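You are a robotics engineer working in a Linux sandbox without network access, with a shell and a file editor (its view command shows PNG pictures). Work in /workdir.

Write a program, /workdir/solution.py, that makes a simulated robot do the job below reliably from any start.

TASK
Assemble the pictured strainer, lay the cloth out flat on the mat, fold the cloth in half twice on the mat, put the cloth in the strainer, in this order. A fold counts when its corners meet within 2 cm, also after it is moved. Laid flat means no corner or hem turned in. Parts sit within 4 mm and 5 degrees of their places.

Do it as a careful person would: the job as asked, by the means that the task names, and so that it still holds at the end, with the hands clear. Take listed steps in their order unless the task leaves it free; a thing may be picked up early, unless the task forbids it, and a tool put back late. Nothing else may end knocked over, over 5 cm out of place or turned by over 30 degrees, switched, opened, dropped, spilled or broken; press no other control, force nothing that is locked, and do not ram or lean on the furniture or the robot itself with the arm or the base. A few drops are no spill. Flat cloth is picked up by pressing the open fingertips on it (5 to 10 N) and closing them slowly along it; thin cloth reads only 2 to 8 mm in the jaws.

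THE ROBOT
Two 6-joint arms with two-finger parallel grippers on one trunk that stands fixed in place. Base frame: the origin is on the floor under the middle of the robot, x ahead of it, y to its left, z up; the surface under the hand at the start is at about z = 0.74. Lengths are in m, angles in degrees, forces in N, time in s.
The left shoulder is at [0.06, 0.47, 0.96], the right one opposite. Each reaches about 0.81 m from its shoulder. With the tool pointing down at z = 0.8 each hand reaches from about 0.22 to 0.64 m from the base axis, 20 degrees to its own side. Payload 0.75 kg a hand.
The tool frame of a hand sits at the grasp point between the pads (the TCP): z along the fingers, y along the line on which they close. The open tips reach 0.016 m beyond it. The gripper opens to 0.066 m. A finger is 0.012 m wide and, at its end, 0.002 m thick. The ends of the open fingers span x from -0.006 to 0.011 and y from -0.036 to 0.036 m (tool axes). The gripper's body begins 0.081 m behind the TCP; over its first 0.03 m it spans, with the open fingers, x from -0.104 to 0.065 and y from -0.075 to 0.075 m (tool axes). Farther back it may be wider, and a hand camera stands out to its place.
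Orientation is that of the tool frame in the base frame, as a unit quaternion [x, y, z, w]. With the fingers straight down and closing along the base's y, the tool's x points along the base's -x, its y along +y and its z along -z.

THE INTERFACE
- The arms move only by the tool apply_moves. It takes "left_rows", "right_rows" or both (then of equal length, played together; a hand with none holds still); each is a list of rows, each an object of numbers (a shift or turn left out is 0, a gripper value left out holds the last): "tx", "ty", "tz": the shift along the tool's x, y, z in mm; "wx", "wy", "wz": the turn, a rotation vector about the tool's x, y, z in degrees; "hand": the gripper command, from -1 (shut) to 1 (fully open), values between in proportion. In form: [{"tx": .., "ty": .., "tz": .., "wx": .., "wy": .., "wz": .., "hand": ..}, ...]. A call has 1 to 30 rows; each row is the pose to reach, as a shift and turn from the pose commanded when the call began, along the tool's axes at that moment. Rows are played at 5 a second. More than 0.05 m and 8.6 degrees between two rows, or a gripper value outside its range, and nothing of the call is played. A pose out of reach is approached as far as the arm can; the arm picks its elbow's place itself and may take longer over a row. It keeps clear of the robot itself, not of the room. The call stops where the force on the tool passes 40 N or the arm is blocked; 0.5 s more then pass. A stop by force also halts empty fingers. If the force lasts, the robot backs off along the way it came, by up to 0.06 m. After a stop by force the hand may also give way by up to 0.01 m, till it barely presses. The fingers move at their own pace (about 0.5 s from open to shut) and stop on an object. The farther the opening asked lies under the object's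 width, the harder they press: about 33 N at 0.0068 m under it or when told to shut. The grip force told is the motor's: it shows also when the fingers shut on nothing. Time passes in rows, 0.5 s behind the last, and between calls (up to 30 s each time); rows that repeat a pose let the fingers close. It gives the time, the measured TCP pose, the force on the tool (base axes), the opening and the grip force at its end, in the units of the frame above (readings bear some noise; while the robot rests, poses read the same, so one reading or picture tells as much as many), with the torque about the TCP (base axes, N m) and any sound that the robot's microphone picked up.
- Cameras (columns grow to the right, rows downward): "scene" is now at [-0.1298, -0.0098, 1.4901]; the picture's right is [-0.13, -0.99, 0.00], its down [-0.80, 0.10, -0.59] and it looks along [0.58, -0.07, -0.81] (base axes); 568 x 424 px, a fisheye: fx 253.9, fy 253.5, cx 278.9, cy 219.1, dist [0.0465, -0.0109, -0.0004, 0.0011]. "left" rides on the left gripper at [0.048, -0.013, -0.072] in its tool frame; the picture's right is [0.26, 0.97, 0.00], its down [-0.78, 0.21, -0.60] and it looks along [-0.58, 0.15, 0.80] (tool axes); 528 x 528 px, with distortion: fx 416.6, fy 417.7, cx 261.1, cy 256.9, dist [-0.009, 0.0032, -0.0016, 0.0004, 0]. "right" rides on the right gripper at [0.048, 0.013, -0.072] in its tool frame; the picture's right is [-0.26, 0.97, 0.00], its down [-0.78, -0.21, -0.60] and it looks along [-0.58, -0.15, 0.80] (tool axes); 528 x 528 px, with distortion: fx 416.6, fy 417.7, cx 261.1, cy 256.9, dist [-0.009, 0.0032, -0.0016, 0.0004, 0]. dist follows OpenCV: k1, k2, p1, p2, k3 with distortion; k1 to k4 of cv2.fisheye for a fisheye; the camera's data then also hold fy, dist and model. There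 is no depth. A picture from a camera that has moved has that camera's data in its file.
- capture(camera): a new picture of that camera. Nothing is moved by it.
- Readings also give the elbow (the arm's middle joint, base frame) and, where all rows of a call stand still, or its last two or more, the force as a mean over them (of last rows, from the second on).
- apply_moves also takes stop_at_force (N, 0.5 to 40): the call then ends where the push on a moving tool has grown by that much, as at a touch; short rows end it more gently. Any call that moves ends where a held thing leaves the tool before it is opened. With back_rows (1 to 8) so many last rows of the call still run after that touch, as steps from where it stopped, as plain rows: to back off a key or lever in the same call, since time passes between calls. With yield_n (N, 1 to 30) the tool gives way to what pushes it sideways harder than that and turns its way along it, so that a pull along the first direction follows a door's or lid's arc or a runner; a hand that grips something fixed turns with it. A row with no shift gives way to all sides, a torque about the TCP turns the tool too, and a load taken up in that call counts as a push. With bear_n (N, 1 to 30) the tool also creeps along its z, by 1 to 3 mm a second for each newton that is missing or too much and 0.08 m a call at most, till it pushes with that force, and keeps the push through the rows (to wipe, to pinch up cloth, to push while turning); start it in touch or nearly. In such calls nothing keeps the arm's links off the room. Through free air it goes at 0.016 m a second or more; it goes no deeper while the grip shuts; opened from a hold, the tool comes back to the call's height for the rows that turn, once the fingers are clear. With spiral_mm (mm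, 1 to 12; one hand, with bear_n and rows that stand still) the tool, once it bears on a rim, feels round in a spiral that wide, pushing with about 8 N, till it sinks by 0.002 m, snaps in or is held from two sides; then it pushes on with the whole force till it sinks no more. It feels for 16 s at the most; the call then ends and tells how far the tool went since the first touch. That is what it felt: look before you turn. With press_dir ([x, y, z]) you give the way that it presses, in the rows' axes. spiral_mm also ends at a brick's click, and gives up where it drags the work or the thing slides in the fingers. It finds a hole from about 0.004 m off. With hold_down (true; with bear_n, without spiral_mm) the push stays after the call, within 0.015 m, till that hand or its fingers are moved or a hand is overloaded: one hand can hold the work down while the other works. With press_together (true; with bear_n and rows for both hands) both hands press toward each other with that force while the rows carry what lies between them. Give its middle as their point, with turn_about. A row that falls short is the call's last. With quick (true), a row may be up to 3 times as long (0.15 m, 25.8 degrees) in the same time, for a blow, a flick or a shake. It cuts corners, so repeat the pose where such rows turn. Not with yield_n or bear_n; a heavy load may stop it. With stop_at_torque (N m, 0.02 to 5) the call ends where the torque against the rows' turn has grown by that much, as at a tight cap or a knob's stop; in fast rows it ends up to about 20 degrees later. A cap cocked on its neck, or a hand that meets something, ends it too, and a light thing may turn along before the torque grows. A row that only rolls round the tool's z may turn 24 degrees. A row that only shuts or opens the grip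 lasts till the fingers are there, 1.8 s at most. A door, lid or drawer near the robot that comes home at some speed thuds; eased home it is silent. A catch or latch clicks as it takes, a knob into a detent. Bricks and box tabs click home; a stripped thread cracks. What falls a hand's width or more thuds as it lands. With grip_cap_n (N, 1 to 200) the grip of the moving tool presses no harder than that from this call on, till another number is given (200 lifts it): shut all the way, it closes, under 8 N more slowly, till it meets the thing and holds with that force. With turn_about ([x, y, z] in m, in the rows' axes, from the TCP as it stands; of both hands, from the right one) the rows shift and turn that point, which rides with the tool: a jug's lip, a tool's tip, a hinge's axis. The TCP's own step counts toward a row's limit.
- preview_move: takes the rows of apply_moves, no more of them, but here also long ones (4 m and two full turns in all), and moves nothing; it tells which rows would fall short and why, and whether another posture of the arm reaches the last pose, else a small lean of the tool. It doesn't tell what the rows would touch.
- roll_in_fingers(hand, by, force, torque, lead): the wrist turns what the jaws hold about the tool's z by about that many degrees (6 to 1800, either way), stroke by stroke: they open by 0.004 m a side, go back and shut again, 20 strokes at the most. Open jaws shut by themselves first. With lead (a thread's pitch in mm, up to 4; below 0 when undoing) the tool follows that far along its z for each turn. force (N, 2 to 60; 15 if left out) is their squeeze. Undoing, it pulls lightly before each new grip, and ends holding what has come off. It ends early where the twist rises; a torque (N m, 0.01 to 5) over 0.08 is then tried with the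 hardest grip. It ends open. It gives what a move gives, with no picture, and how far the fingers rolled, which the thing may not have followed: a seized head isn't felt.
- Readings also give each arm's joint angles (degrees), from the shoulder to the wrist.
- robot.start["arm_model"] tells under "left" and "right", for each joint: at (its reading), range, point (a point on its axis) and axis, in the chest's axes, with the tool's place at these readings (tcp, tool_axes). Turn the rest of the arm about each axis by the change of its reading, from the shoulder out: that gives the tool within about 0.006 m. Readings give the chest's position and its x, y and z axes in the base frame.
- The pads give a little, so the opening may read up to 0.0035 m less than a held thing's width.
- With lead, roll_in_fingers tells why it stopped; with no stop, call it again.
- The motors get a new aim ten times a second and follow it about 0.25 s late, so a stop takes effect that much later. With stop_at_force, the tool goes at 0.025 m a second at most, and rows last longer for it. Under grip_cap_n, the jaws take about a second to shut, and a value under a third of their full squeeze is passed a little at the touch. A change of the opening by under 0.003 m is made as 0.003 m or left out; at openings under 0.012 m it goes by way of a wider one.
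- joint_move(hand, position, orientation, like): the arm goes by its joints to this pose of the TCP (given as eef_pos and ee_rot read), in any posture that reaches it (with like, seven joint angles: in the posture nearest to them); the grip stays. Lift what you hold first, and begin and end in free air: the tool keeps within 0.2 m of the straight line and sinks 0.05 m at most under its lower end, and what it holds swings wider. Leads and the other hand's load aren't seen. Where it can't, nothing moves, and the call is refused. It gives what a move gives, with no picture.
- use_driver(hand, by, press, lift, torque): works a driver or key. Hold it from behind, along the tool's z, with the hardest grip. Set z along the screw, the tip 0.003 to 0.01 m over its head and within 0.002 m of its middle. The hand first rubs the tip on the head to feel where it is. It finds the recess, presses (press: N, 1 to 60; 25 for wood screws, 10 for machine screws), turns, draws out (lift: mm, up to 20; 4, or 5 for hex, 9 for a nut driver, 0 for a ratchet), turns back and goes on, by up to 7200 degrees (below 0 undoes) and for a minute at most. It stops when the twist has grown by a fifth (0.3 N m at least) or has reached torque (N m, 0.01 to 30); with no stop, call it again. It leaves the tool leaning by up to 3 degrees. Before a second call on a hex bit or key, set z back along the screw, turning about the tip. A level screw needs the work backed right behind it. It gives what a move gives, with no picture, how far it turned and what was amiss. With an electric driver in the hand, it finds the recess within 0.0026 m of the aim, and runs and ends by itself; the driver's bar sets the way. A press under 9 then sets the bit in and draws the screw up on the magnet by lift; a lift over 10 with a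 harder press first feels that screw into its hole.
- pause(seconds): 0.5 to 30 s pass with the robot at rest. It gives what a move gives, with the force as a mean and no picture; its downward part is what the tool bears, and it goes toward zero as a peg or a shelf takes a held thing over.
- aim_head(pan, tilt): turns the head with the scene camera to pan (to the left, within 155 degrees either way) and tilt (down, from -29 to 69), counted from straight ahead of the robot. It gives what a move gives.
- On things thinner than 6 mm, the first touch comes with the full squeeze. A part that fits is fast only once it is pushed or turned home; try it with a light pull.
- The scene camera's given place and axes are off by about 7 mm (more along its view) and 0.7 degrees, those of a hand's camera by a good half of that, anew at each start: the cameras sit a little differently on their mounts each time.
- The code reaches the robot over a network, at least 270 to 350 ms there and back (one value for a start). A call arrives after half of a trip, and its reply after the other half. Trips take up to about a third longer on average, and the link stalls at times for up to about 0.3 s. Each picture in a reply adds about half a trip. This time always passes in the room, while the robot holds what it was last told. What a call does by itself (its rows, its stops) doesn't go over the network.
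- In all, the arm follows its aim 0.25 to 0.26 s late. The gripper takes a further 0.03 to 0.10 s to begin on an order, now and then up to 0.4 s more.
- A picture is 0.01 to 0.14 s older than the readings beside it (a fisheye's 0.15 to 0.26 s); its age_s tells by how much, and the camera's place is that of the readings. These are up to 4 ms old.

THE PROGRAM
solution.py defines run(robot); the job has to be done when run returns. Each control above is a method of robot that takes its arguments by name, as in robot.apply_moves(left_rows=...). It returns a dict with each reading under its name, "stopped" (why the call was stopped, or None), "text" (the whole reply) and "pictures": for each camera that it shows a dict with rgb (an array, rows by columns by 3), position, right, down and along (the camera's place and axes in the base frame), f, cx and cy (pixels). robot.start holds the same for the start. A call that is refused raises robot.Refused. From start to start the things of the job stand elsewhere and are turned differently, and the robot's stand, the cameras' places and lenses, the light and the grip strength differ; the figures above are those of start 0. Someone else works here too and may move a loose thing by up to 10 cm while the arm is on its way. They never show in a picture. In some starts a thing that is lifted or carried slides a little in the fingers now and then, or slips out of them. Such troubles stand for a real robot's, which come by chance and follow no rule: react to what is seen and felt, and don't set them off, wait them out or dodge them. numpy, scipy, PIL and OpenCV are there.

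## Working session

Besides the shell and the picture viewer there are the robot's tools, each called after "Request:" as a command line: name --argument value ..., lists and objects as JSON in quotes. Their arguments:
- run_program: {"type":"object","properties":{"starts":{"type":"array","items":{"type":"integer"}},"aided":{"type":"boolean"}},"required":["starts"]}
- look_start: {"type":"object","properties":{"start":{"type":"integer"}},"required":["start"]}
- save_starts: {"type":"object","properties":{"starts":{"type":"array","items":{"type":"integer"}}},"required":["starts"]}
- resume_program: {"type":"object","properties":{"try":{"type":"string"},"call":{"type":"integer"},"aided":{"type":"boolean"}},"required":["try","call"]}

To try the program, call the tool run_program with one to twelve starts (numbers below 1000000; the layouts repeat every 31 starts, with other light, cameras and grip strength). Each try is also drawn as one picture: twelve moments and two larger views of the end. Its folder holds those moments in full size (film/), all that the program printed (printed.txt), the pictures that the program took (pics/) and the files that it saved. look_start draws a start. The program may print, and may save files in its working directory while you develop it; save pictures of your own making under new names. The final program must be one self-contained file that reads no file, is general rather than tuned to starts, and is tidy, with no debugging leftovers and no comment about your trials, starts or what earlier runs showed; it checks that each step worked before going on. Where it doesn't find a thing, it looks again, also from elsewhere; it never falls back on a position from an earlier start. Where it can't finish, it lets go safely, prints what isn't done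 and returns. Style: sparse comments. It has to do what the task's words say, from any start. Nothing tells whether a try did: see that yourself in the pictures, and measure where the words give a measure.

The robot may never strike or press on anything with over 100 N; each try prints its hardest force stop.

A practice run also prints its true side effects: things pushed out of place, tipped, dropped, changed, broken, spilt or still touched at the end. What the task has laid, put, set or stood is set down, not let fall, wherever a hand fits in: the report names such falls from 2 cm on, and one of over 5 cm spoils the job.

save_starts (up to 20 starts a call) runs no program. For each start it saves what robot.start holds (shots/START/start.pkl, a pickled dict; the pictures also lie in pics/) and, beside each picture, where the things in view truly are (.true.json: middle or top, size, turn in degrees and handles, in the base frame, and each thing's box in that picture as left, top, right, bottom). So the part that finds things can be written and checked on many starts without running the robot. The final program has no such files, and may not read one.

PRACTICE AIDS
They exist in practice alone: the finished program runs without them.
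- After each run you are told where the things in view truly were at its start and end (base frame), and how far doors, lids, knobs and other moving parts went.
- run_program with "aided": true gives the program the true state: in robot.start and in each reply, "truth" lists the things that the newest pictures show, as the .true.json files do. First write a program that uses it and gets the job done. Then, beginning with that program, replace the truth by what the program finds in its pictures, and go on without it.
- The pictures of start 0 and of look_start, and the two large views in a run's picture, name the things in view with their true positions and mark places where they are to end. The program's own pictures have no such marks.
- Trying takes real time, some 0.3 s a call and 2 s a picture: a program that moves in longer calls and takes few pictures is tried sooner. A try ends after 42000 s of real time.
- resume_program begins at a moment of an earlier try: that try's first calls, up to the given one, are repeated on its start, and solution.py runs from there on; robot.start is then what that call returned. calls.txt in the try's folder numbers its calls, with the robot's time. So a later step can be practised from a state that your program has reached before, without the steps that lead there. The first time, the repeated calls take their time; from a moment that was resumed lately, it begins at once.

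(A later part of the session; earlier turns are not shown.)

```bash
cd /workdir && cat src/50_assembly.py
```

```text
# ---------------------------------------------------------------- assembling

SQUARE_IN_HAND = np.r_[0.004, 0.008, 0.003, np.radians([4, 0.5, 2])]
IN_HAND = np.r_[0.004, 0.008, 0.003, np.radians([4, 12, 2])]
NEAR_SEAT = np.r_[0.004, 0.004, 0.004, np.radians([2, 6, 1.5])]
VIEW_ERROR = np.r_[0.002, 0.002, 0.0005, np.radians([0.05, 0.05, 0.3])]
# A part that is held up is rubbed to and fro: x and y in mm, heading in degrees.
RUBS = [(4.5, 0, 0), (-5.5, 0, 0.8), (3, 5, 0), (6.5, 0, 0.8)]


def finger_points(opening):
    return np.array([[x * (0.006 + 0.15 * back), side * (opening / 2 + outer * (0.002 + 0.42 * back)), TIP - back]
                     for back in np.arange(0, 0.07, 0.004) for side in (1, -1) for x in (1, -1) for outer in (0, 1)])


def plan_grasp(arm, middle, looks, thickness, depth, rolls, obstacles, tilt=0):
    """The most upright reachable tool pose astride a bar that keeps the fingers off the obstacles, and its opening."""
    best = np.inf, None, None
    for look, roll, pitch in itertools.product(looks, rolls, range(-24, 25, 6)):
        cost = abs(roll) / 8 + abs(pitch) / 12
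        R = turn(toward(look) * np.radians(tilt + roll)) @ tool_down(look, pitch)
        T = pose(middle + R[:, 2] * (depth - TIP), R)
        if cost > best[0] or any(arm.reach(S, margin=4) is None for S in (T, shifted(T, UP * 0.07), backed(T, 0.09))):
            continue
        opening = thickness * (np.cos(np.radians(roll)) + abs(np.sin(np.radians(roll)))) + 0.012
        room = min([1] + [shape.distance(S, apply(T, finger_points(opening))) for shape, S in obstacles])
        cost += 700 * max(0, 0.004 - room) + abs(arm.reach(T)[5]) / 10
        if cost < best[0]:
            best = cost, T, opening
    if best[1] is None:
        raise Failed(f'a part lies out of the {arm.name} arm\'s reach')
    return best[1:]


def squared(held):
    """A held rail's pose once its sides lie flat against the pads."""
    across = held[:3, 0] * np.sign(held[1, 0])
    R = turn(unit(np.cross(across, [0, 1, 0])) * np.arccos(np.clip(across[1], -1, 1))) @ held[:3, :3]
    return pose(apply(held, [0, 0, 0.016]) * [1, 0, 1] - R[:, 2] * 0.016, R)


def offset(shape, A, B):
    return norm(apply(A, shape.points) - apply(B, shape.points)).max()


class Assembly:
    def __init__(self, rig, mat):
        self.rig, self.mat = rig, mat
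        self.dish = None
        self.filled = []
        self.loose = []
        self.notch_heading = None
        self.held = None
        self.taken_from = None
        self.sieve = None
        self.side_turns = [0, -30]

    def fixed(self):
        return [(DISH, self.dish)] + [(RAIL, self.dish @ seat) for seat in self.filled]

    def stand_by(self):
        self.rig.go({self.rig.left: pose([0.3, self.mat[1, 3] + 0.2, 1.0], tool_down(-65, 10))})

    def side_views(self, target):
        """The left hand's pictures from two sides of the dish, each trued on its rim. They renew its pose while no sieve hides it."""
        rig = self.rig
        yaw = next((yaw for yaw in (-62, -70, -78) if rig.vantage(rig.left, target, yaw, 15, 0.37, 0) is not None), -86)
        self.side_turns.reverse()
        views = sum((rig.look_at(rig.left, target, yaw + turned, 15, 0.37, 0) for turned in self.side_turns), [])
        dish, agree = fit([DISH_RIM], views, self.dish, ON_TABLE, (0.008, 0.004, 0.002), self.fixed()[1:])
        dbg('side dish', len(views), agree, mm(difference(dish, self.dish)))  # DBG
        if agree > 0.25 and len(self.filled) < 3:
            self.dish = dish
        for view in views:
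            dish, agree = fit([DISH_RIM], [view], self.dish, VIEW_ERROR, (0.006, 0.003, 0.002), self.fixed()[1:])
            if agree > 0.25:
                view.T = self.dish @ inverse(dish) @ view.T
        return views

    def close_on(self, arm, part, grasp, opening, widths):
        """Go down to the grasp and shut; returns the part's pose in the hand, or comes back up without it."""
        rig = self.rig
        rig.move(arm, backed(grasp, 0.035), width=opening)
        rig.settle([arm], 0.0012, 0.7, 3)
        if rig.move(arm, grasp, step=0.012) and (rig.settle([arm], 0.0022, 0.7, 2) or rig.arrived(arm, 0.005, 2)):
            dbg('at grasp', mm(difference(arm.tool(), grasp)), arm.width, opening)  # DBG
            rig.grip([arm], 0)
            dbg('gripped', arm.width, mm(difference(arm.tool(), grasp)))  # DBG
            if widths[0] < arm.width < widths[1]:
                rig.holding = [arm]
                if part[2, 3] < MAT_TOP + 0.005:
                    self.taken_from = part
                self.held = inverse(arm.tool()) @ part
                return self.held
            rig.grip([arm], opening)
        rig.move(arm, backed(grasp, 0.09))

    def let_go(self, arm, opening):
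        self.rig.holding = []
        self.rig.grip([arm], opening)
        self.rig.move(arm, backed(arm.tool(arm.goal), 0.04), step=0.015)
        self.rig.rise(arm, 0.07, FULL_OPEN)

    def put_back(self, arm):
        """Stand a part that did not go in where it was taken from."""
        if arm.width > 0.003:
            place = self.taken_from @ inverse(self.held)
            if self.rig.move(arm, shifted(place, UP * max(0, arm.tool(arm.goal)[2, 3] - place[2, 3])), step=0.025):
                self.rig.move(arm, place, step=0.008)

    def persist(self, step, *arguments):
        """Repeat a step until it works."""
        for _ in range(8):
            dbg_time()  # DBG
            try:
                if step(*arguments):
                    return True
            except (Failed, self.rig.robot.Refused):
                dbg('TROUBLE', traceback.format_exc())  # DBG
                self.loose, self.sieve = [], None
                for arm in self.rig.holding:
                    with contextlib.suppress(Failed):
                        self.put_back(arm)
                    self.let_go(arm, 0.03)
        return False

    def measure_held(self, shapes, held, target):
        """The held part's pose in the right hand, or None if it is not seen there."""
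        views, tool = self.side_views(target), self.rig.right.tool()
        best, square = (0, None), shapes == [RAIL] and self.rig.right.width < 0.0165
        if square:
            held = squared(held)
        for slide, tilt in itertools.product((0, -0.02, 0.02), (0, -0.12, 0.12)):
            guess = tool @ pose([slide, 0, 0], turn([0, tilt, 0])) @ held
            part, agree = fit(shapes, views, guess, SQUARE_IN_HAND if square else IN_HAND, others=self.fixed())
            best = max(best, (agree, part), key=lambda b: b[0])
            if agree > 0.6:
                break
        dbg('held', best[0], best[1] is not None and mm(difference(best[1], tool @ held)))  # DBG
        return inverse(tool) @ best[1] if best[0] > 0.3 else None

    def lower_into(self, shapes, held, seat, hover):
        """Bring the held part over its seat, line it up and ease it in, or else put it back. True if it went in."""
        rig, arm = self.rig, self.rig.right
        for _ in range(5):
            if not rig.move(arm, shifted(self.dish @ seat, UP * hover) @ inverse(held), step=0.03) or arm.width < 0.003:
                break
            measured = self.measure_held(shapes, held, (self.dish @ seat)[:3, 3] + UP * 0.03)
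            if measured is None:
                continue
            change = offset(shapes[0], held, measured)
            held = self.held = measured
            if change < 0.015:
                if self.ease_in(held, self.dish @ seat):
                    return True
                rig.rise(arm, hover - (arm.tool(arm.goal) @ held)[2, 3] + (self.dish @ seat)[2, 3])
        dbg('GAVE UP', arm.width)  # DBG
        self.put_back(arm)
        return False

    def ease_in(self, held, seat):
        """Straight down, kept in line by the readings until just above the notches, and then by feel. False if the part is held up."""
        rig, arm = self.rig, self.rig.right
        trim, rubs = np.zeros(6), iter(RUBS)

        def go(height, nudges=(0,), step=0.006):
            poses = (nudged(shifted(seat, UP * height), trim + nudge) @ inverse(held) for nudge in nudges)
            if not rig.move(arm, *poses, step=step) or arm.width < 0.003:
                raise Failed('the part was lost')
            dbg('eased', height, len(nudges), mm(difference(arm.tool() @ held, seat)))  # DBG
            return difference(arm.tool() @ held, seat)

        with contextlib.suppress(Failed):
            for aim in (0.023, 0.0195, 0.016, 0.013, 0.0105):
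                error = go(aim) - np.r_[0, 0, aim, 0, 0, 0]
                if aim < 0.018 and error[2] > 0.003:
                    return False
                trim -= 0.8 * error if aim > 0.018 else np.where(np.abs(error) > [0.0002, 0.0004, 1, 1, 1, 0.002], 0.7 * error, 0)
            height = aim
            while height > 0.0014:
                aim = max(height - 0.005, -0.001)
                height = go(aim)[2]
                if height > max(aim + 0.002, 0.0014):
                    rub = next(rubs, None)
                    if rub is None:
                        break
                    nudge = np.r_[rub[0] / 1000, rub[1] / 1000, 0, 0, 0, np.radians(rub[2])]
                    height = go(height - 0.003, (0, nudge, -nudge, 0), 0.0025)[2]
            return height < 0.002
        return False

    def inspect(self, shapes, seat):
        """Where the released part is seen (None if not near its seat), and whether it sits in the seat."""
        views = self.side_views((self.dish @ seat)[:3, 3] + UP * 0.02)
        for x, z in ((0, 0), (0, 0.008), (0.012, 0.008), (-0.012, 0.008)):
            part, agree = fit(shapes, views, shifted(self.dish @ seat, [x, 0, z]), NEAR_SEAT, others=self.fixed())
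            if agree > 0.35:
                break
        dbg('inspect', agree, mm(difference(part, self.dish @ seat)), offset(shapes[0], part, self.dish @ seat))  # DBG
        return (part, offset(shapes[0], part, self.dish @ seat) < 0.0042) if agree > 0.35 else (None, False)

    # ------------------------------------------------------------ rails

    def survey(self):
        rig = self.rig
        rig.park()
        self.dish, views = find_dish(rig, self.filled)
        for yaw, shift in ((-90, 0.0), (90, 0.05)):
            views += rig.look_at(rig.right, [0.65, self.dish[1, 3] + shift, TABLE], yaw, -15, 0.42, -0.2)
        self.loose = sorted(rails_on_table(views, self.dish, self.mat, 3 - len(self.filled), self.fixed()), key=lambda T: T[0, 3])
        if len(self.loose) + len(self.filled) < 3:
            rig.park(rig.right)
            views = views[:1] + self.side_views(self.dish[:3, 3] + UP * 0.05)
            fallen = rail_on_dish(views, self.dish, self.mat, self.fixed() + [(RAIL, T) for T in self.loose])
            self.loose[:0] = [] if fallen is None else [fallen]
        dbg('true rails', [(t['centre'], t['yaw']) for t in truth('bearer rail') or []])  # DBG

    def take_rail(self, rail):
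        """Pick the rail up; returns its pose in the hand, or None."""
        rig, arm = self.rig, self.rig.right
        obstacles = self.fixed() + [(RAIL, T) for T in self.loose]

        def plan(rail):
            look = wrap(heading(rail[:, 0]), 180) - 90
            tilt = np.degrees(np.arctan2(np.cross(UP, rail[:3, 2]) @ toward(look), rail[2, 2]))
            return plan_grasp(arm, apply(rail, [0, 0, 0.016]), [look], 0.016, 0.0085, range(-44, 45, 4), obstacles, 0.6 * tilt)

        rig.go({arm: backed(plan(rail)[0], 0.09)})
        spread, least = (ON_TABLE, 0.4) if rail[2, 3] < TABLE + 0.003 else (NEAR_SEAT, 0.1)
        seen, agree = fit([RAIL], [rig.look(arm)], rail, spread, (0.008, 0.004, 0.002), obstacles)
        dbg('rail again', agree, mm(difference(seen, rail)))  # DBG
        if agree < least:
            return None
        grasp, opening = plan(seen)
        dbg('grasp', grasp[:3, 3], grasp[:3, 2], opening)  # DBG
        held = self.close_on(arm, seen, grasp, opening, (0.011, 0.025))
        if held is None:
            return None
        if arm.width > 0.0165 and grasp[2, 2] > -0.9:
            # Caught by its edges at a slant: stand it where the hand can take it from above.
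            nearer = shifted(grasp, [min(0, max(self.dish[0, 3] + 0.27 - seen[0, 3], -0.08)), 0, 0])
            rig.move(arm, shifted(grasp, UP * 0.008), shifted(nearer, UP * 0.008), nearer, step=0.01)
            dbg('stood nearer', arm.width)  # DBG
            if not 0.011 < arm.width < 0.0165:
                return None
        if rig.rise(arm, max(TABLE + 0.072 - seen[2, 3], 0.035)):
            return squared(held) if arm.width < 0.0165 else held

    def set_rail(self, seat):
        """One try at the seat. A rail that is left askew in it is the next to be taken."""
        if not self.loose:
            self.survey()
        if not self.loose:
            return False
        self.stand_by()
        held = self.take_rail(self.loose.pop(0))
        went_in = held is not None and self.lower_into([RAIL], held, seat, 0.034)
        if self.rig.holding:
            self.let_go(self.rig.right, 0.03)
        rail, done = self.inspect([RAIL], seat) if went_in else (None, False)
        if done:
            self.filled.append(seat)
        else:
            self.loose = [] if rail is None else [rail] + self.loose
        return done

    # ------------------------------------------------------------ sieve

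    def ground(self, p):
        return MAT_TOP if square_distance(self.mat, p) < MAT_HALF else TABLE

    def sight_sieve(self, arm, place, distance=0.36):
        for _ in range(2):
            views = self.rig.look_at(arm, at(place, 0.776), arm.bearing(place), -18, distance, -0.2)
            sieve = find_sieve(views, place, self.ground(place)) if views else None
            if sieve is None or norm(sieve[:2, 3] - place[:2]) < 0.06:
                break
            place = sieve[:3, 3]
        return sieve

    def notch_side(self, sieve):
        """The sieve's pose with the notched walls on its y axis."""
        options, views = [sieve, sieve @ pose([0, 0, 0], spin(90))], []
        for yaw in (45, 80, 15):
            look = yaw + heading(sieve[:, 0])
            views += self.rig.look_at(self.rig.left, sieve[:3, 3] - toward(look) * 0.08, look, 12, 0.33, 0)
            contrasts = [notch_contrast(views, T) for T in options]
            dbg('notches', len(views), contrasts)  # DBG
            if abs(contrasts[0] - contrasts[1]) > 0.15:
                break
        return options[int(np.argmax(contrasts))]

    def take_sieve(self, arm, sieve, wall):
        """Grip the middle of a wall (its heading from the sieve's x); returns the sieve's pose in the hand, or None."""
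        def plan(sieve):
            looks = heading(sieve[:, 0]) + wall + np.array([90, -90])
            return plan_grasp(arm, apply(sieve, toward(wall) * 0.1045 + UP * 0.026), looks, 0.012, 0.01, [0], [])

        self.rig.go({arm: backed(plan(sieve)[0], 0.1)})
        seen, agree = fit([SIEVE_RIM], [self.rig.look(arm)], sieve, ON_TABLE, (0.006, 0.003, 0.002))
        dbg('sieve again', agree, mm(difference(seen, sieve)))  # DBG
        return self.close_on(arm, seen, *plan(seen), (0.003, 0.011)) if agree > 0.4 else None

    def fetch_sieve(self, place):
        """The left hand stands the sieve on the mat, where the right hand reaches it, with its notches along y."""
        rig, arm = self.rig, self.rig.left
        for shift in (0.33, 0.1, 0.5) if self.notch_heading is None else (0.05, 0.33, 0.5):
            sieve = self.sight_sieve(arm, self.mat[:3, 3] + [-0.06, shift, 0], 0.42)
            if sieve is not None:
                break
        else:
            return False
        if self.notch_heading is None:
            sieve = self.notch_side(sieve)
            rig.rise(arm, 0.06)
        elif abs(wrap(heading(sieve[:, 0]) - self.notch_heading, 180)) > 45:
            sieve = sieve @ pose([0, 0, 0], spin(90))
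        if norm(apply(sieve, [0, 0.1, 0]) - arm.shoulder) > norm(apply(sieve, [0, -0.1, 0]) - arm.shoulder) or sieve[1, 1] < -0.8:
            sieve = sieve @ pose([0, 0, 0], spin(180))
        held = self.take_sieve(arm, sieve, 90)
        if held is None:
            return False
        start, high = arm.tool(arm.goal) @ held, MAT_TOP + 0.035
        clear = at([place[0, 3], self.mat[1, 3] + 0.03], high)
        turns = [pose(clear, spin(a)) for a in np.linspace(heading(start[:, 0]), heading(place[:, 0]), 5)]
        route = [shifted(start, UP * 0.04)] + turns + [shifted(place, UP * 0.035)]
        carried = rig.move(arm, *(T @ inverse(held) for T in route), step=0.025)
        dbg('carried', carried, arm.width, mm(difference(arm.tool(), arm.tool(arm.goal))))  # DBG
        self.notch_heading = heading((arm.tool() @ held)[:, 0])
        if carried:
            rig.move(arm, place @ inverse(held), step=0.007, force=-2 * UP)
        self.let_go(arm, 0.026)
        return carried

    def set_sieve(self):
        """One try at the sieve. One that is left askew on the rails is taken from there at the next."""
        rig, arm = self.rig, self.rig.right
        middle, sieve, self.sieve = self.mat[:3, 3], self.sieve, None
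        place = pose([middle[0] - 0.065, np.clip(0, middle[1] - 0.05, middle[1] + 0.05), MAT_TOP], self.dish[:3, :3])
        if sieve is None:
            rig.park()
            if self.fetch_sieve(place):
                rig.park(rig.left)
                sieve = self.sight_sieve(arm, place[:3, 3])
        else:
            self.stand_by()
        held = None if sieve is None else self.take_sieve(arm, sieve, 180)
        if held is None:
            return False
        if rig.rise(arm, TABLE + 0.095 - (arm.tool() @ held)[2, 3]):
            self.lower_into([SIEVE, SIEVE_RIM], held, SIEVE_SEAT, 0.04)
        self.let_go(arm, 0.024)
        self.sieve, done = self.inspect([SIEVE, SIEVE_RIM], SIEVE_SEAT)
        return done


def assemble(rig, mat):
    """Returns the sieve's pose."""
    work = Assembly(rig, mat)
    if not all(work.persist(work.set_rail, seat) for seat in RAIL_SEATS):
        raise Failed('a rail could not be set into its notches')
    if not work.persist(work.set_sieve):
        raise Failed('the sieve could not be set on the rails')
    rig.park()
    return work.dish @ SIEVE_SEAT
```

```bash
cd /workdir && cat src/10_core.py src/15_shapes.py
```

```text
"""Assemble the strainer, lay the cloth flat, fold it twice and put it in the strainer."""
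import collections
import contextlib
import functools
import itertools

import cv2
import numpy as np
from scipy.ndimage import map_coordinates, maximum_filter1d
from scipy.spatial.transform import Rotation

TABLE = 0.74
MAT_TOP = TABLE + 0.004
UP = np.array([0.0, 0.0, 1.0])


class Failed(Exception):
    """A step that could not be completed."""


# ---------------------------------------------------------------- geometry

def unit(v):
    v = np.asarray(v, float)
    return v / np.maximum(np.linalg.norm(v, axis=-1, keepdims=True), 1e-12)


def norm(v):
    return np.linalg.norm(v, axis=-1)


def turn(rotvec):
    return cv2.Rodrigues(np.asarray(rotvec, float))[0]


def rotvec(R):
    return Rotation.from_matrix(R).as_rotvec()


def spin(degrees):
    return turn(UP * np.radians(degrees))


def heading(v):
    return np.degrees(np.arctan2(v[1], v[0]))


def toward(degrees):
    return spin(degrees)[:, 0]


def wrap(degrees, period=360):
    return (degrees + period / 2) % period - period / 2


def at(p, z):
    return np.array([p[0], p[1], z], float)


def pose(p, R=np.eye(3)):
    T = np.eye(4)
    T[:3, :3], T[:3, 3] = R, p
    return T


def apply(T, points):
    return np.asarray(points, float) @ T[:3, :3].T + T[:3, 3]


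def inverse(T):
    return pose(-T[:3, :3].T @ T[:3, 3], T[:3, :3].T)


def shifted(T, v):
    return pose(T[:3, 3] + v, T[:3, :3])


def backed(T, distance):
    return shifted(T, -T[:3, 2] * distance)


def nudged(T, x):
    """T shifted by x[:3] and turned about its own origin by x[3:], in base axes."""
    return pose(T[:3, 3] + x[:3], turn(x[3:]) @ T[:3, :3])


def difference(A, B):
    """The nudge that takes B to A."""
    return np.r_[A[:3, 3] - B[:3, 3], rotvec(A[:3, :3] @ B[:3, :3].T)]


def orthonormal(M):
    U, _, V = np.linalg.svd(np.asarray(M, float))
    return U @ V


def tool_down(yaw, lean=0.0, lean_heading=None):
    """Fingers down, the hand camera looking along yaw; the tips then swung by lean toward lean_heading."""
    axis = np.cross(toward(yaw if lean_heading is None else lean_heading), UP)
    return turn(axis * np.radians(lean)) @ spin(yaw) @ np.diag([-1.0, 1.0, -1.0])


def least_squares(residuals, x, scale=1.0, steps=5):
    """Gauss-Newton with Cauchy weights; x is in units of its prior spread about zero."""
    x = np.array(x, float)
    for _ in range(steps):
        r = residuals(x)
        J = np.stack([(residuals(x + 1e-3 * e) - r) / 1e-3 for e in np.eye(len(x))], 1)
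        w = 1 / (1 + (r / scale) ** 2)
        x -= np.linalg.solve(J.T @ (J * w[:, None]) + np.eye(len(x)), J.T @ (w * r) + x)
    return x


def disc(radius):
    size = 2 * int(round(radius)) + 1
    return cv2.getStructuringElement(cv2.MORPH_ELLIPSE, (size, size))


def blur(image, sigma):
    return cv2.GaussianBlur(np.asarray(image, np.float32), (0, 0), sigma)


# ---------------------------------------------------------------- pictures

class View:
    """One picture with its lens, its pose T and colour features."""

    def __init__(self, picture, balance, hidden=None):
        self.raw = np.asarray(picture['rgb'])[..., :3]
        axes = np.array([picture['right'], picture['down'], picture['along']]).T
        self.given = self.T = pose(picture['position'], orthonormal(axes))
        self.f = np.array([picture['f'], picture.get('fy', picture['f'])])
        self.c = np.array([picture['cx'], picture['cy']])
        self.dist = np.array(picture['dist'], float)
        self.fisheye = picture['model'] == 'fisheye'
        self.hidden = np.zeros(self.raw.shape[:2], bool) if hidden is None else hidden
        self.develop(balance)

    def develop(self, balance):
        self.rgb = self.raw.astype(np.float32) * np.float32(balance)
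        logs = np.log(blur(self.rgb, 0.5 if self.fisheye else 0.8) + 4)
        self.red = logs[..., 0] - logs[..., 1]
        self.blue = logs[..., 2] - logs[..., 1]
        self.light = logs[..., 1]
        self.dark = self.raw.max(2) < 55

    @property
    def eye(self):
        return self.T[:3, 3]

    def project(self, points):
        X = (np.asarray(points, float) - self.eye) @ self.T[:3, :3]
        d = self.dist
        if self.fisheye:
            r = np.hypot(X[..., 0], X[..., 1]) + 1e-12
            t = np.arctan2(r, X[..., 2])
            gain = t * np.polyval([d[3], d[2], d[1], d[0], 1], t * t) / r
            return X[..., :2] * gain[..., None] * self.f + self.c
        z = np.maximum(X[..., 2], 1e-3)
        x, y = X[..., 0] / z, X[..., 1] / z
        r2 = np.minimum(x * x + y * y, 2)
        k = np.polyval([d[4], d[1], d[0], 1], r2)
        u = x * k + 2 * d[2] * x * y + d[3] * (r2 + 2 * x * x)
        v = y * k + 2 * d[3] * x * y + d[2] * (r2 + 2 * y * y)
        return np.stack([u, v], -1) * self.f + self.c

    def own_rays(self, pixels):
        K = np.array([[self.f[0], 0, self.c[0]], [0, self.f[1], self.c[1]], [0, 0, 1]])
        undistort = cv2.fisheye.undistortPoints if self.fisheye else cv2.undistortPoints
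        flat = undistort(np.asarray(pixels, float).reshape(-1, 1, 2), K, self.dist).reshape(-1, 2)
        return np.c_[flat, np.ones(len(flat))]

    def land(self, own_rays, z):
        rays = own_rays @ self.T[:3, :3].T
        return self.eye + rays * ((z - self.eye[2]) / rays[:, 2])[:, None]

    @staticmethod
    def sample(image, pixels, outside=0.0):
        return map_coordinates(np.asarray(image, np.float32), [pixels[..., 1], pixels[..., 0]], order=1, cval=outside)


class Plan:
    """A level grid onto which pictures are mapped; rows run along x, columns along y."""

    def __init__(self, centre, half_x, half_y, step):
        self.step = step
        self.origin = np.array([centre[0] - half_x, centre[1] - half_y])
        self.z = centre[2]
        self.shape = (int(round(2 * half_x / step)) + 1, int(round(2 * half_y / step)) + 1)
        self.points = self.place(np.stack(np.indices(self.shape), -1))

    def place(self, cells):
        xy = self.origin + np.asarray(cells) * self.step
        return np.concatenate([xy, np.full(xy.shape[:-1] + (1,), self.z)], -1)

    def cell(self, points):
        return (np.asarray(points)[..., :2] - self.origin) / self.step

    def map(self, view, *images):
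        """The images on the grid, and last where the view sees it."""
        uv = view.project(self.points).astype(np.float32)
        maps = [cv2.remap(np.asarray(i, np.float32), uv, None, cv2.INTER_LINEAR) for i in images + (~view.hidden,)]
        return maps[:-1] + [maps[-1] > 0.99]

    def read(self, image, points):
        return View.sample(image, self.cell(points)[..., ::-1])

    def box(self, mask):
        """Middle, side lengths and heading of the smallest rectangle round the mask."""
        centre, size, angle = cv2.minAreaRect(np.argwhere(mask).astype(np.float32))
        return self.place(centre), np.array(size) * self.step, angle


# ---------------------------------------------------------------- fitting shapes to pictures

class Shape:
    """A rigid thing made of boxes (low corner, high corner; mm), with points along their edges."""

    def __init__(self, boxes, feature, keep=None, spacing=6):
        self.boxes = np.array(boxes, float) / 1000
        self.feature = feature
        points, tangents = [], []
        for box in self.boxes:
            for axis, ends in itertools.product(range(3), itertools.product((0, 1), repeat=2)):
                length = box[1, axis] - box[0, axis]
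                count = int(length * 1000 / (spacing if length > 0.04 else 3))
                edge = np.tile(box[np.insert(ends, axis, 0), range(3)], (count, 1))
                edge[:, axis] += (np.arange(count) + 0.5) * length / max(count, 1)
                points.append(edge)
                tangents.append(np.tile(np.eye(3)[axis], (count, 1)))
        points, tangents = np.concatenate(points), np.concatenate(tangents)
        kept = np.ones(len(points), bool) if keep is None else keep(points * 1000)
        self.points, self.tangents = points[kept], tangents[kept]

    def depth(self, T, eye, targets):
        """How far along the rays from the eye to the targets the thing is met (1 is at the target)."""
        origin = apply(inverse(T), eye)
        rays = apply(inverse(T), targets) - origin
        t = (self.boxes - origin)[None] / np.where(np.abs(rays) < 1e-9, 1e-9, rays)[:, None, None]
        enter, leave = t.min(2).max(2), t.max(2).min(2)
        return np.where((enter < leave) & (leave > 0), enter, np.inf).min(1)

    def outline(self, view, T, others=()):
        """The edge points on the visible silhouette: their indices, pixels and outward pixel normals."""
        P = apply(T, self.points)
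        side = unit(np.cross(self.tangents @ T[:3, :3].T, P - view.eye)) * 0.0005
        a, b = (np.isfinite(self.depth(T, view.eye, P + s * side)) for s in (1, -1))
        on = a != b
        P, side, tangents = P[on], (side * np.where(a, -1, 1)[:, None])[on], self.tangents[on] @ T[:3, :3].T
        beyond = P + side * norm(P - view.eye)[:, None] / view.f[0] * 5000
        free = ~np.isfinite(self.depth(T, view.eye, beyond))
        for shape, S in others:
            free &= shape.depth(S, view.eye, beyond) > (99 if shape.feature is self.feature else 1)
            free &= shape.depth(S, view.eye, P - side) > 1
        pixels = view.project(P)
        normals = unit(view.project(P + 0.001 * tangents) - pixels)[:, ::-1] * [1, -1]
        normals *= np.sign(((view.project(P + side) - pixels) * normals).sum(1))[:, None]
        free &= view.sample(~view.hidden, pixels) > 0.99
        return np.flatnonzero(on)[free], pixels[free], normals[free]

    def edges(self, view, T, reach, others=(), innermost=False):
        """Where the outline is seen, up to reach (m) away: points, pixels, normals, and which sought and found run along y."""
        chosen, pixels, normals = self.outline(view, T, others)
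        points, lengthwise = self.points[chosen], self.tangents[chosen, 1] > 0
        half = 1.5 if view.fisheye else 2.5
        reach = max(1.5, reach * view.f[0] / norm(T[:3, 3] - view.eye))
        k = int(2 * half)
        steps = np.arange(-int(2 * reach) - k, int(2 * reach) + k + 1) / 2
        line = pixels[:, None] + normals[:, None] * steps[None, :, None]
        value = view.sample(self.feature(view), line)
        bad = view.sample(view.hidden | view.dark, line, 1) > 0.5
        if innermost:
            value = np.minimum.accumulate(np.where(bad, 1, value), 1)
        drop = np.where(bad[:, :-2 * k] | bad[:, 2 * k:], 0, value[:, :-2 * k] - value[:, 2 * k:])
        drop += 0.3 * (value[:, k - 1:-k - 1] - value[:, k + 1:len(steps) - k + 1]) * (drop > 0)
        best = np.argmax(drop * (1 - 0.4 * (steps[k:-k] / reach) ** 2), 1)
        index = np.arange(len(points))
        window = line[index[:, None], best[:, None] + np.arange(2 * k + 1)]
        colour = np.stack([view.sample(view.rgb[..., c], window) for c in range(3)], -1)
        contrast = colour[:, 0] - colour[:, -1]
        share = ((colour - colour[:, -1:]) * contrast[:, None]).sum(2) / ((contrast ** 2).sum(1)[:, None] + 1)
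        found = window[:, 0] + normals * (np.clip(share, 0, 1).sum(1) / 2 - 0.25)[:, None]
        good = drop[index, best] > 0.45
        clear = ~bad[:, len(steps) // 2 - k] & ~bad[:, len(steps) // 2 + k]
        return points[good], found[good], normals[good], lengthwise[clear | good], lengthwise[good]

    def distance(self, T, points):
        own = apply(inverse(T), points)[:, None]
        return norm(np.maximum(np.maximum(self.boxes[:, 0] - own, own - self.boxes[:, 1]), 0)).min()


def fit(shapes, views, T, spread, reaches=(0.012, 0.006, 0.003, 0.002), others=()):
    """The pose near T that matches the views, and the share of the outline that agrees with it both ways."""
    spread, x = np.asarray(spread, float), np.zeros(6)
    pairs = list(itertools.product(shapes, views))

    def residuals(x):
        S = nudged(T, x * spread)
        return np.concatenate([misfit(view, S, edges) for (_, view), edges in zip(pairs, seen)]) / 1.5

    for reach in reaches:
        seen = [shape.edges(view, nudged(T, x * spread), reach, others) for shape, view in pairs]
        x = least_squares(residuals, x, max(0.5, reach * 250), 3)
    sought, found = (np.concatenate([edges[k] for edges in seen]) for k in (3, 4))
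    found = found[np.abs(residuals(x)) < 1]
    agree = min((found == way).sum() / max(6, (sought == way).sum()) for way in (False, True))
    dbg_fit(pairs, nudged(T, x * spread), seen, agree)  # DBG
    return nudged(T, x * spread), agree


def search(plan, image, bands, angles):
    """Best score and angle in each cell for a pattern of bands (weight, from and to |x|, from and to |y|; mm)."""
    size = int(np.hypot(max(b[2] for b in bands), max(b[4] for b in bands)) / 1000 / plan.step) + 1
    grid = np.stack(np.mgrid[-size:size + 1, -size:size + 1], -1) * plan.step * 1000
    scores = []
    for angle in angles:
        x, y = np.abs(grid @ spin(angle)[:2, :2]).transpose(2, 0, 1)
        masks = [(x >= x0) & (x <= x1) & (y >= y0) & (y <= y1) for _, x0, x1, y0, y1 in bands]
        kernel = sum(band[0] * mask / mask.sum() for band, mask in zip(bands, masks))
        scores.append(cv2.filter2D(np.float32(image), -1, np.float32(kernel), borderType=cv2.BORDER_CONSTANT))
    return np.max(scores, 0), np.asarray(angles)[np.argmax(scores, 0)]


def best_pose(plan, score, angle, z=TABLE):
    cell = np.unravel_index(np.argmax(score), score.shape)
    return pose(at(plan.place(cell), z), spin(angle[cell])), score[cell]


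def hull(plan, views, feature, alike=()):
    """The least of a feature over the views that see each cell with none of the like things in their line of sight."""
    least = np.full(plan.shape, np.inf)
    for view in views:
        value, seen = plan.map(view, feature(view))
        for shape, T in alike:
            check = seen & (value > 0.1)
            seen[check] = np.isinf(shape.depth(T, view.eye, plan.points[check]))
        least[seen] = np.minimum(least, value)[seen]
    return np.where(np.isfinite(least), least, 0)


def misfit(view, T, edges):
    points, pixels, normals = edges[:3]
    return ((view.project(apply(T, points)) - pixels) * normals).sum(1)


def ramp(value, low, high):
    return np.clip((value - low) / (high - low), 0, 1)


def woodiness(view):
    return ramp(view.red, -0.05, 0.12) * ramp(view.blue, -0.12, -0.25)


def blueness(view):
    return ramp(view.blue - 0.5 * view.red, -0.2, 0.02)
```

```bash
cd /workdir && cat src/20_arm.py
```

```text
# ---------------------------------------------------------------- arms

JOINTS = [0, 1, 3, 4, 5, 6]
FULL_OPEN = 0.066
TIP = 0.016
# The soft joints: spring rates, sag per N m of gravity torque and half the friction band.
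STIFFNESS = np.array([43.0, 265.0, 227.0, 10.4, 37.0, 10.4])
SAG = np.radians([0.0, 0.19, 0.22, 1.6, 0.6, 0.0])
BAND = np.radians([0.22, 0.58, 0.35, 0.08, 0.05, 0.2])
# Spread of the unknown errors: the arm's base pose, the joints' zeros and the camera's mount.
ERROR_SPREAD = np.r_[[0.005] * 3, [0.01] * 3, [0.015] * 3, [0.05] * 3, [0.003] * 3, [0.005] * 3]
SAFE_HEIGHT = 0.87
TRUNK = [(0.171, 0.6, 0.85), (0.15, 0.19, 0.97)]
FOREARM_RADIUS = 0.03
HAND = Shape([[(-8, -22, -30), (8, 22, 0)], [(-18, -46, -81), (18, 46, -30)], [(-35, -76, -102), (35, 76, -76)],
              [(-122, -25, -150), (0, 25, -100)], [(30, -27, -100), (65, 27, -66)], [(-35, -35, -230), (35, 35, -100)]],
             None, spacing=15)
HAND_CORNERS = np.array([corner for box in HAND.boxes for corner in itertools.product(*box.T)])


def tips(T):
    return apply(T, [0, 0, TIP])


def hand_gap(A, B):
    return min(HAND.distance(A, apply(B, HAND.points)), HAND.distance(B, apply(A, HAND.points)))


def arm_gap(joints):
    """The least distance between the two arms' hands and forearms at these joint angles."""
    hands = [arm.tool(q) for arm, q in joints.items()]
    forearms = [np.linspace(*arm.chain(q)[1][[2, 4]], 20) for arm, q in joints.items()]
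    return min(hand_gap(*hands), *(HAND.distance(T, line) - FOREARM_RADIUS for T, line in zip(hands, forearms[::-1])))


class Arm:
    """Kinematics, calibration and command state of one arm. Joint angles are as the motors read them."""

    def __init__(self, name, start):
        model = start['arm_model'][name]
        chest = np.array(start['chest position'])
        self.name = name
        self.side = 1 if name == 'left' else -1
        self.home = np.radians(model['at'])[JOINTS]
        self.limits = np.radians(model['range'])[JOINTS]
        self.points = np.array(model['point'])[JOINTS] + chest
        self.axes = unit(np.array(model['axis'])[JOINTS])
        self.tcp = pose(np.array(model['tcp']) + chest, orthonormal(np.array(model['tool_axes']).T))
        self.shoulder = self.points[1]
        camera = View(start['pictures'][name], 1)
        self.given_mount, self.lens = inverse(self.tcp) @ camera.given, (camera.f, camera.c)
        self.set_errors(np.zeros(18))
        self.q = self.goal = self.aim = self.home.copy()
        self.lost = True
        self.way = np.zeros(6)
        self.bias = np.zeros(6)
        self.width = start[name + '_width']
        self.balance = np.ones(3)
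        self.fingers = None

    def set_errors(self, errors):
        self.base = nudged(pose(self.shoulder), errors[:6]) @ pose(-self.shoulder)
        self.zeros = errors[6:12]
        self.mount = nudged(self.given_mount, errors[12:])

    def chain(self, q):
        R, t = np.eye(3), np.zeros(3)
        points, axes = np.empty((6, 3)), np.empty((6, 3))
        for i in range(6):
            points[i], axes[i] = R @ self.points[i] + t, R @ self.axes[i]
            Q = turn(axes[i] * (q[i] - self.home[i]))
            R, t = Q @ R, Q @ (t - points[i]) + points[i]
        return pose(t, R) @ self.tcp, points, axes

    def jacobian(self, q):
        T, points, axes = self.chain(q)
        return T, np.r_[np.cross(axes, T[:3, 3] - points).T, axes.T]

    def solve(self, target, q):
        """Joint angles that put the nominal chain at the target, or None."""
        for _ in range(30):
            T, J = self.jacobian(q)
            error = difference(target, T)
            if np.abs(error).max() < 2e-5:
                return q
            step = np.linalg.solve(J.T @ J + 1e-6 * np.eye(6), J.T @ error)
            q = q + step * min(1, 0.6 / np.abs(step).max())
        return None

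    def tool(self, q=None):
        """Where the tool truly is."""
        return self.base @ self.chain((self.q if q is None else q) + self.zeros)[0]

    def reach(self, T, near=None, margin=3.0):
        """Joint angles for a true tool pose, elbow up and clear of the trunk, limits and singularities, or None."""
        target = inverse(self.base) @ T
        wrist = apply(target, [0, 0, -norm(self.points[4] - self.tcp[:3, 3])])
        if (np.abs(wrist) < [0.18, 0.25, 1.09]).all():
            return None
        wrist = wrist - self.shoulder
        if norm(wrist) > norm(self.points[2] - self.shoulder) + norm(self.points[4] - self.points[2]):
            return None
        if near is None:
            q = np.radians([heading(wrist) * self.axes[0, 2], 20, 95, 0, 50, 0])
            seed, _, axes = self.chain(q)
            q[5] = difference(target, seed)[3:] @ axes[5]
        else:
            q = near + self.zeros
        q = self.solve(target, q)
        if q is None:
            return None
        q = wrap(q, 2 * np.pi) - self.zeros
        low = np.maximum(self.limits[:, 0], np.radians([-180, -180, 22, -130, 8, -180]))
        high = np.minimum(self.limits[:, 1], np.radians([180, 180, 165, 130, 180, 180]))
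        if not np.all((q > low + np.radians(margin)) & (q < high - np.radians(margin))):
            return None
        hand = np.abs(apply(self.chain(q)[0], HAND_CORNERS))
        return None if any((hand < np.add(box, 0.001 * margin)).all(1).any() for box in TRUNK) else q

    def command(self, q, force):
        """The joint command that brings the arm to q against gravity and friction, and pushes with force."""
        T, points, axes = self.chain(q)
        masses = [((points[1] + points[2]) / 2, 0.8, 1), ((points[2] + points[4]) / 2, 0.7, 2),
                  (points[4] + 0.09 * T[:3, 2], 0.6, 5)]
        gravity = sum((np.cross(p - points, -9.8 * m * UP) * axes).sum(1) * (np.arange(6) <= last)
                      for p, m, last in masses)
        torque = np.cross(axes, T[:3, 3] - points) @ force
        return q - SAG * gravity + BAND * self.way + self.bias + torque / STIFFNESS

    def read(self, reply):
        q = np.radians(reply[self.name + '_joint angles'])[JOINTS]
        T, J = self.jacobian(q)
        error = np.array(reply[self.name + '_eef_pos']) - T[:3, 3]
        self.q = q + J[:3].T @ np.linalg.solve(J[:3] @ J[:3].T + 0.01 * np.eye(3), error)
        self.width = reply[self.name + '_width']

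    def bearing(self, p):
        return heading(np.asarray(p)[:2] - self.shoulder[:2])

    def drawn_in(self, T, distance):
        return shifted(T, -toward(self.bearing(T[:3, 3])) * distance)

    def leaned_out(self, R, p, degrees):
        return turn(np.cross(toward(self.bearing(p)), UP) * np.radians(degrees)) @ R

    def viewpoint(self, target, R, distance, pixel_row=-0.2):
        """The tool pose from which the hand camera sees the target, a little off the fingers' side of the picture."""
        ray = R @ self.mount[:3, :3] @ unit([0, pixel_row, 1])
        return pose(target - ray * distance - R @ self.mount[:3, 3], R)


class Rig:
    """The robot: both arms, in true poses, and the cameras."""

    def __init__(self, robot):
        self.robot = robot
        self.left, self.right = self.arms = Arm('left', robot.start), Arm('right', robot.start)
        self.scene_error = np.zeros(6)
        self.scene_balance = np.ones(3)
        self.stopped = None
        self.holding = []

    def other(self, arm):
        return self.right if arm is self.left else self.left

    def take(self, reply):
        for arm in self.arms:
            arm.read(reply)
        self.stopped = reply['stopped'] or next((line for line in reply['text'].splitlines() if 'out of reach' in line), None)

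    def look(self, arm=None):
        """A picture of the arm's hand camera, or of the scene camera."""
        name = arm.name if arm else 'scene'
        picture = self.robot.capture(camera=name)['pictures'][name]
        if arm is None:
            view = View(picture, self.scene_balance)
            view.T = nudged(view.given, self.scene_error)
        else:
            view = View(picture, arm.balance, arm.fingers)
            q = arm.solve(view.given @ inverse(arm.given_mount), arm.q)
            view.q = arm.q = arm.q if q is None else q
            view.T = arm.tool() @ arm.mount
        view.arm = arm
        dbg_view(view)  # DBG
        return view

    def rise(self, arm, height, width=None):
        """Straight up, drawing in toward the shoulder if the arm would not reach."""
        T = arm.tool(arm.goal)
        for inward in np.arange(0, 0.2, 0.01):
            goal = arm.drawn_in(shifted(T, UP * height), inward)
            if arm.reach(goal, arm.goal) is not None:
                return self.move(arm, goal, step=0.025, width=width)

    def vantage(self, arm, target, yaw, lean, distance, pixel_row):
        """The reachable pose nearest to the wanted one from which the hand camera sees the target, or None."""
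        for extra in (0, 4, 8, 12, 16, 20, 24, 28, 32, 36, 40, 45, 50, -8, -16, -24):
            R = arm.leaned_out(tool_down(yaw, lean), target, extra)
            T = arm.viewpoint(target, R, distance + 0.002 * max(extra, 0), pixel_row)
            if T[2, 3] > SAFE_HEIGHT and arm.reach(T, margin=4) is not None and self.way({arm: T}):
                return T

    def look_at(self, arm, target, yaw, lean, distance, pixel_row=-0.1):
        """A list with the picture from that vantage, if there is one."""
        T = self.vantage(arm, target, yaw, lean, distance, pixel_row)
        if T is None:
            return []
        self.go({arm: T})
        return [self.look(arm)]

    def rest(self, seconds):
        self.take(self.robot.pause(seconds=seconds))

    def sync(self, arm, q):
        """Go to q by a joint move, after which the commanded pose is known."""
        arm.way, arm.bias = np.sign(q - arm.q), np.zeros(6)
        aim = arm.command(q, np.zeros(3))
        T = arm.chain(aim)[0]
        with contextlib.suppress(self.robot.Refused):
            self.take(self.robot.joint_move(hand=arm.name, position=T[:3, 3].tolist(),
                                            orientation=Rotation.from_matrix(T[:3, :3]).as_quat().tolist(),
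                                            like=np.insert(np.degrees(aim), 2, 0.0).tolist()))
            arm.goal, arm.aim, arm.lost = q, aim, False

    def play(self, paths, widths=None, forces=None, **options):
        """Follow joint paths of equal length. Widths and forces may be given per arm, as one value or one per row."""
        count = len(next(iter(paths.values())))
        aims, grips = {}, {}
        for arm, path in paths.items():
            push = np.broadcast_to((forces or {}).get(arm, np.zeros(3)), (count, 3))
            aims[arm] = [arm.aim]
            for before, q, force in zip([arm.goal] + list(path), path, push):
                arm.way = np.where(np.abs(q - before) > np.radians(0.03), np.sign(q - before), arm.way)
                aims[arm].append(arm.command(q, force))
            if (widths or {}).get(arm) is not None:
                grips[arm] = np.broadcast_to(widths[arm], count)
            arm.goal = path[-1]
        rows = []
        for i in range(count):
            steps = [difference(arm.chain(a[i + 1])[0], arm.chain(a[i])[0]) for arm, a in aims.items()]
            parts = int(max(max(norm(s[:3]) / 0.048, np.degrees(norm(s[3:])) / 8.3) for s in steps)) + 1
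            rows += [(i, {arm: a[i] + (a[i + 1] - a[i]) * k / parts for arm, a in aims.items()})
                     for k in range(1, parts + 1)]
        for first in range(0, len(rows), 30):
            batch = rows[first:first + 30]
            call = {arm.name + '_rows': [self.row(arm, row[arm], grips[arm][i] if arm in grips else None)
                                         for i, row in batch] for arm in paths}
            self.take(self.robot.apply_moves(**call, **options))
            for arm in paths:
                arm.aim = batch[-1][1][arm]
            dbg_play(self, paths, forces, first + 30 >= len(rows))  # DBG
            if self.stopped:
                for arm in paths:
                    arm.goal, arm.lost, arm.bias = arm.q, True, np.zeros(6)
                    arm.aim = arm.command(arm.q, np.zeros(3))
                return False
        return True

    @staticmethod
    def row(arm, aim, width):
        step = inverse(arm.chain(arm.aim)[0]) @ arm.chain(aim)[0]
        values = np.r_[step[:3, 3] * 1000, np.degrees(rotvec(step[:3, :3]))]
        row = dict(zip(('tx', 'ty', 'tz', 'wx', 'wy', 'wz'), values.tolist()))
        if width is not None:
            row['hand'] = float(np.clip(2 * width / FULL_OPEN - 1, -1, 1))
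        return row

    @staticmethod
    def lines(routes, step, begin=None):
        """Joint paths along straight lines through each arm's poses, all arms passing them together."""
        paths = {arm: [begin[arm] if begin else arm.goal] for arm in routes}
        for leg in zip(*routes.values()):
            starts = [arm.tool(paths[arm][-1]) for arm in routes]
            moves = [difference(T, S) for T, S in zip(leg, starts)]
            count = int(max(max(norm(m[:3]) / step, np.degrees(norm(m[3:])) / 7) for m in moves)) + 1
            for arm, S, m in zip(routes, starts, moves):
                for k in range(1, count + 1):
                    T = nudged(S, m * k / count)
                    detours = (D for d in np.arange(0, 0.08, 0.003) for D in (arm.drawn_in(T, d), shifted(T, [d / 2, 0, 0])))
                    q = next((q for q in (arm.reach(D, paths[arm][-1], margin=0) for D in detours) if q is not None), None)
                    if q is None or np.abs(q - paths[arm][-1]).max() > 1:
                        raise Failed(f'the {arm.name} arm does not reach its way')
                    paths[arm].append(q)
        return {arm: path[1:] for arm, path in paths.items()}

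    def follow(self, routes, step=0.035, **options):
        for arm, route in routes.items():
            arm.bias = arm.bias * np.exp(-norm(route[-1][:3, 3] - arm.tool(arm.goal)[:3, 3]) / 0.1)
        return self.play(self.lines(routes, step), **options)

    def move(self, arm, *poses, step=0.035, width=None, force=np.zeros(3), **options):
        return self.follow({arm: poses}, step, widths={arm: width}, forces={arm: force}, **options)

    def travel(self, goals, widths=None):
        """Free moves by the joints, for hands that are above the things on the table."""
        paths = {}
        for arm, T in goals.items():
            q = arm.reach(T, margin=0)
            if q is None:
                raise Failed(f'the {arm.name} arm does not reach its goal')
            if arm.lost:
                self.sync(arm, arm.q)
            paths[arm], arm.bias = q, np.zeros(6)
        count = 1
        for arm, q in paths.items():
            marks = [arm.tool(arm.goal + (q - arm.goal) * t) for t in np.linspace(0, 1, 9)]
            moves = np.array([difference(b, a) for a, b in zip(marks, marks[1:])])
            count = max(count, int(8 * max(norm(moves[:, :3]).max() / 0.044, np.degrees(norm(moves[:, 3:]).max()) / 7.8)) + 1)
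        return self.play({arm: np.linspace(arm.goal, q, count + 1)[1:] for arm, q in paths.items()},
                         widths if isinstance(widths, dict) else dict.fromkeys(paths, widths))

    def way(self, goals):
        """Stages of free moves to the goals in which the arms keep apart, or None."""
        def apart(stages):
            joints = [{arm: arm.goal for arm in self.arms}]
            for stage in stages:
                joints.append(joints[-1] | {arm: arm.reach(T, margin=0) for arm, T in stage.items()})
            return all(q is not None for qs in joints for q in qs.values()) and all(
                arm_gap({arm: a[arm] + (b[arm] - a[arm]) * t for arm in a}) > least
                for a, b in zip(joints, joints[1:]) for t in np.linspace(0.1, 1, 12))

        least = min(0.008, arm_gap({arm: arm.goal for arm in self.arms}))
        free = [arm for arm in self.arms if arm not in self.holding]
        back = {arm: shifted(arm.tool(arm.goal), [0, 0.09 * arm.side, 0.01]) for arm in free}
        short = {arm: shifted(T, [0, 0.09 * arm.side, 0.01]) for arm, T in goals.items()}
        parked = {arm: self.parked(arm) for arm in free}
        ways = [[goals], [short, goals], [back, goals], [back, short, goals], [parked, goals], [back, parked, goals],
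                [parked, short, goals]]
        return next(filter(apart, ways), None)

    def go(self, goals, widths=FULL_OPEN):
        """Free moves at a safe height; a free arm makes room."""
        for _ in range(3):
            for arm in self.arms:
                if arm not in self.holding and tips(arm.tool())[2] < SAFE_HEIGHT - 0.025:
                    self.rise(arm, SAFE_HEIGHT - tips(arm.tool(arm.goal))[2])
            way = self.way(goals)
            dbg('NO WAY') if not way else None  # DBG
            if way and all(self.travel(stage, widths) for stage in way):
                return
            for arm in set(self.arms) - set(self.holding):
                with contextlib.suppress(Failed):
                    self.move(arm, shifted(arm.tool(arm.goal), [0, 0.05 * arm.side, 0]))
        raise Failed('the hands are in each other\'s way')

    def settle(self, arms, tolerance=0.001, turn_tolerance=0.5, tries=4):
        """Correct what sag and friction have left between the arms and their goals."""
        for _ in range(tries):
            off = [arm for arm in arms if not self.arrived(arm, tolerance, turn_tolerance)]
            if not off:
                return True
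            for arm in off:
                error = arm.goal - arm.q
                error[np.abs(error) < np.radians([0.05, 0.05, 0.05, 0.12, 0.08, 0.25])] = 0
                arm.way = np.where(error * arm.way > 0, arm.way, np.where(error == 0, arm.way, np.sign(error) * 0.9))
                arm.bias = arm.bias + 0.7 * np.clip(error, -0.04, 0.04)
            self.play({arm: [arm.goal] for arm in off})
        return all(self.arrived(arm, tolerance, turn_tolerance) for arm in arms)

    @staticmethod
    def arrived(arm, tolerance, turn_tolerance):
        error = difference(arm.tool(arm.goal), arm.tool())
        return norm(error[:3]) < tolerance and np.degrees(norm(error[3:])) < turn_tolerance

    def grip(self, arms, width, force=np.zeros(3), **options):
        return self.play({arm: [arm.goal] for arm in arms}, {arm: width for arm in arms},
                         {arm: force for arm in arms}, **options)

    @staticmethod
    def parked(arm):
        return pose([0.34, 0.56 * arm.side, 0.98], tool_down(0))

    def park(self, *arms):
        away = [arm for arm in arms or self.arms if norm(difference(arm.tool(), self.parked(arm))) > 0.05 or arm.width < 0.06]
        if away:
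            self.go({arm: self.parked(arm) for arm in away})
```

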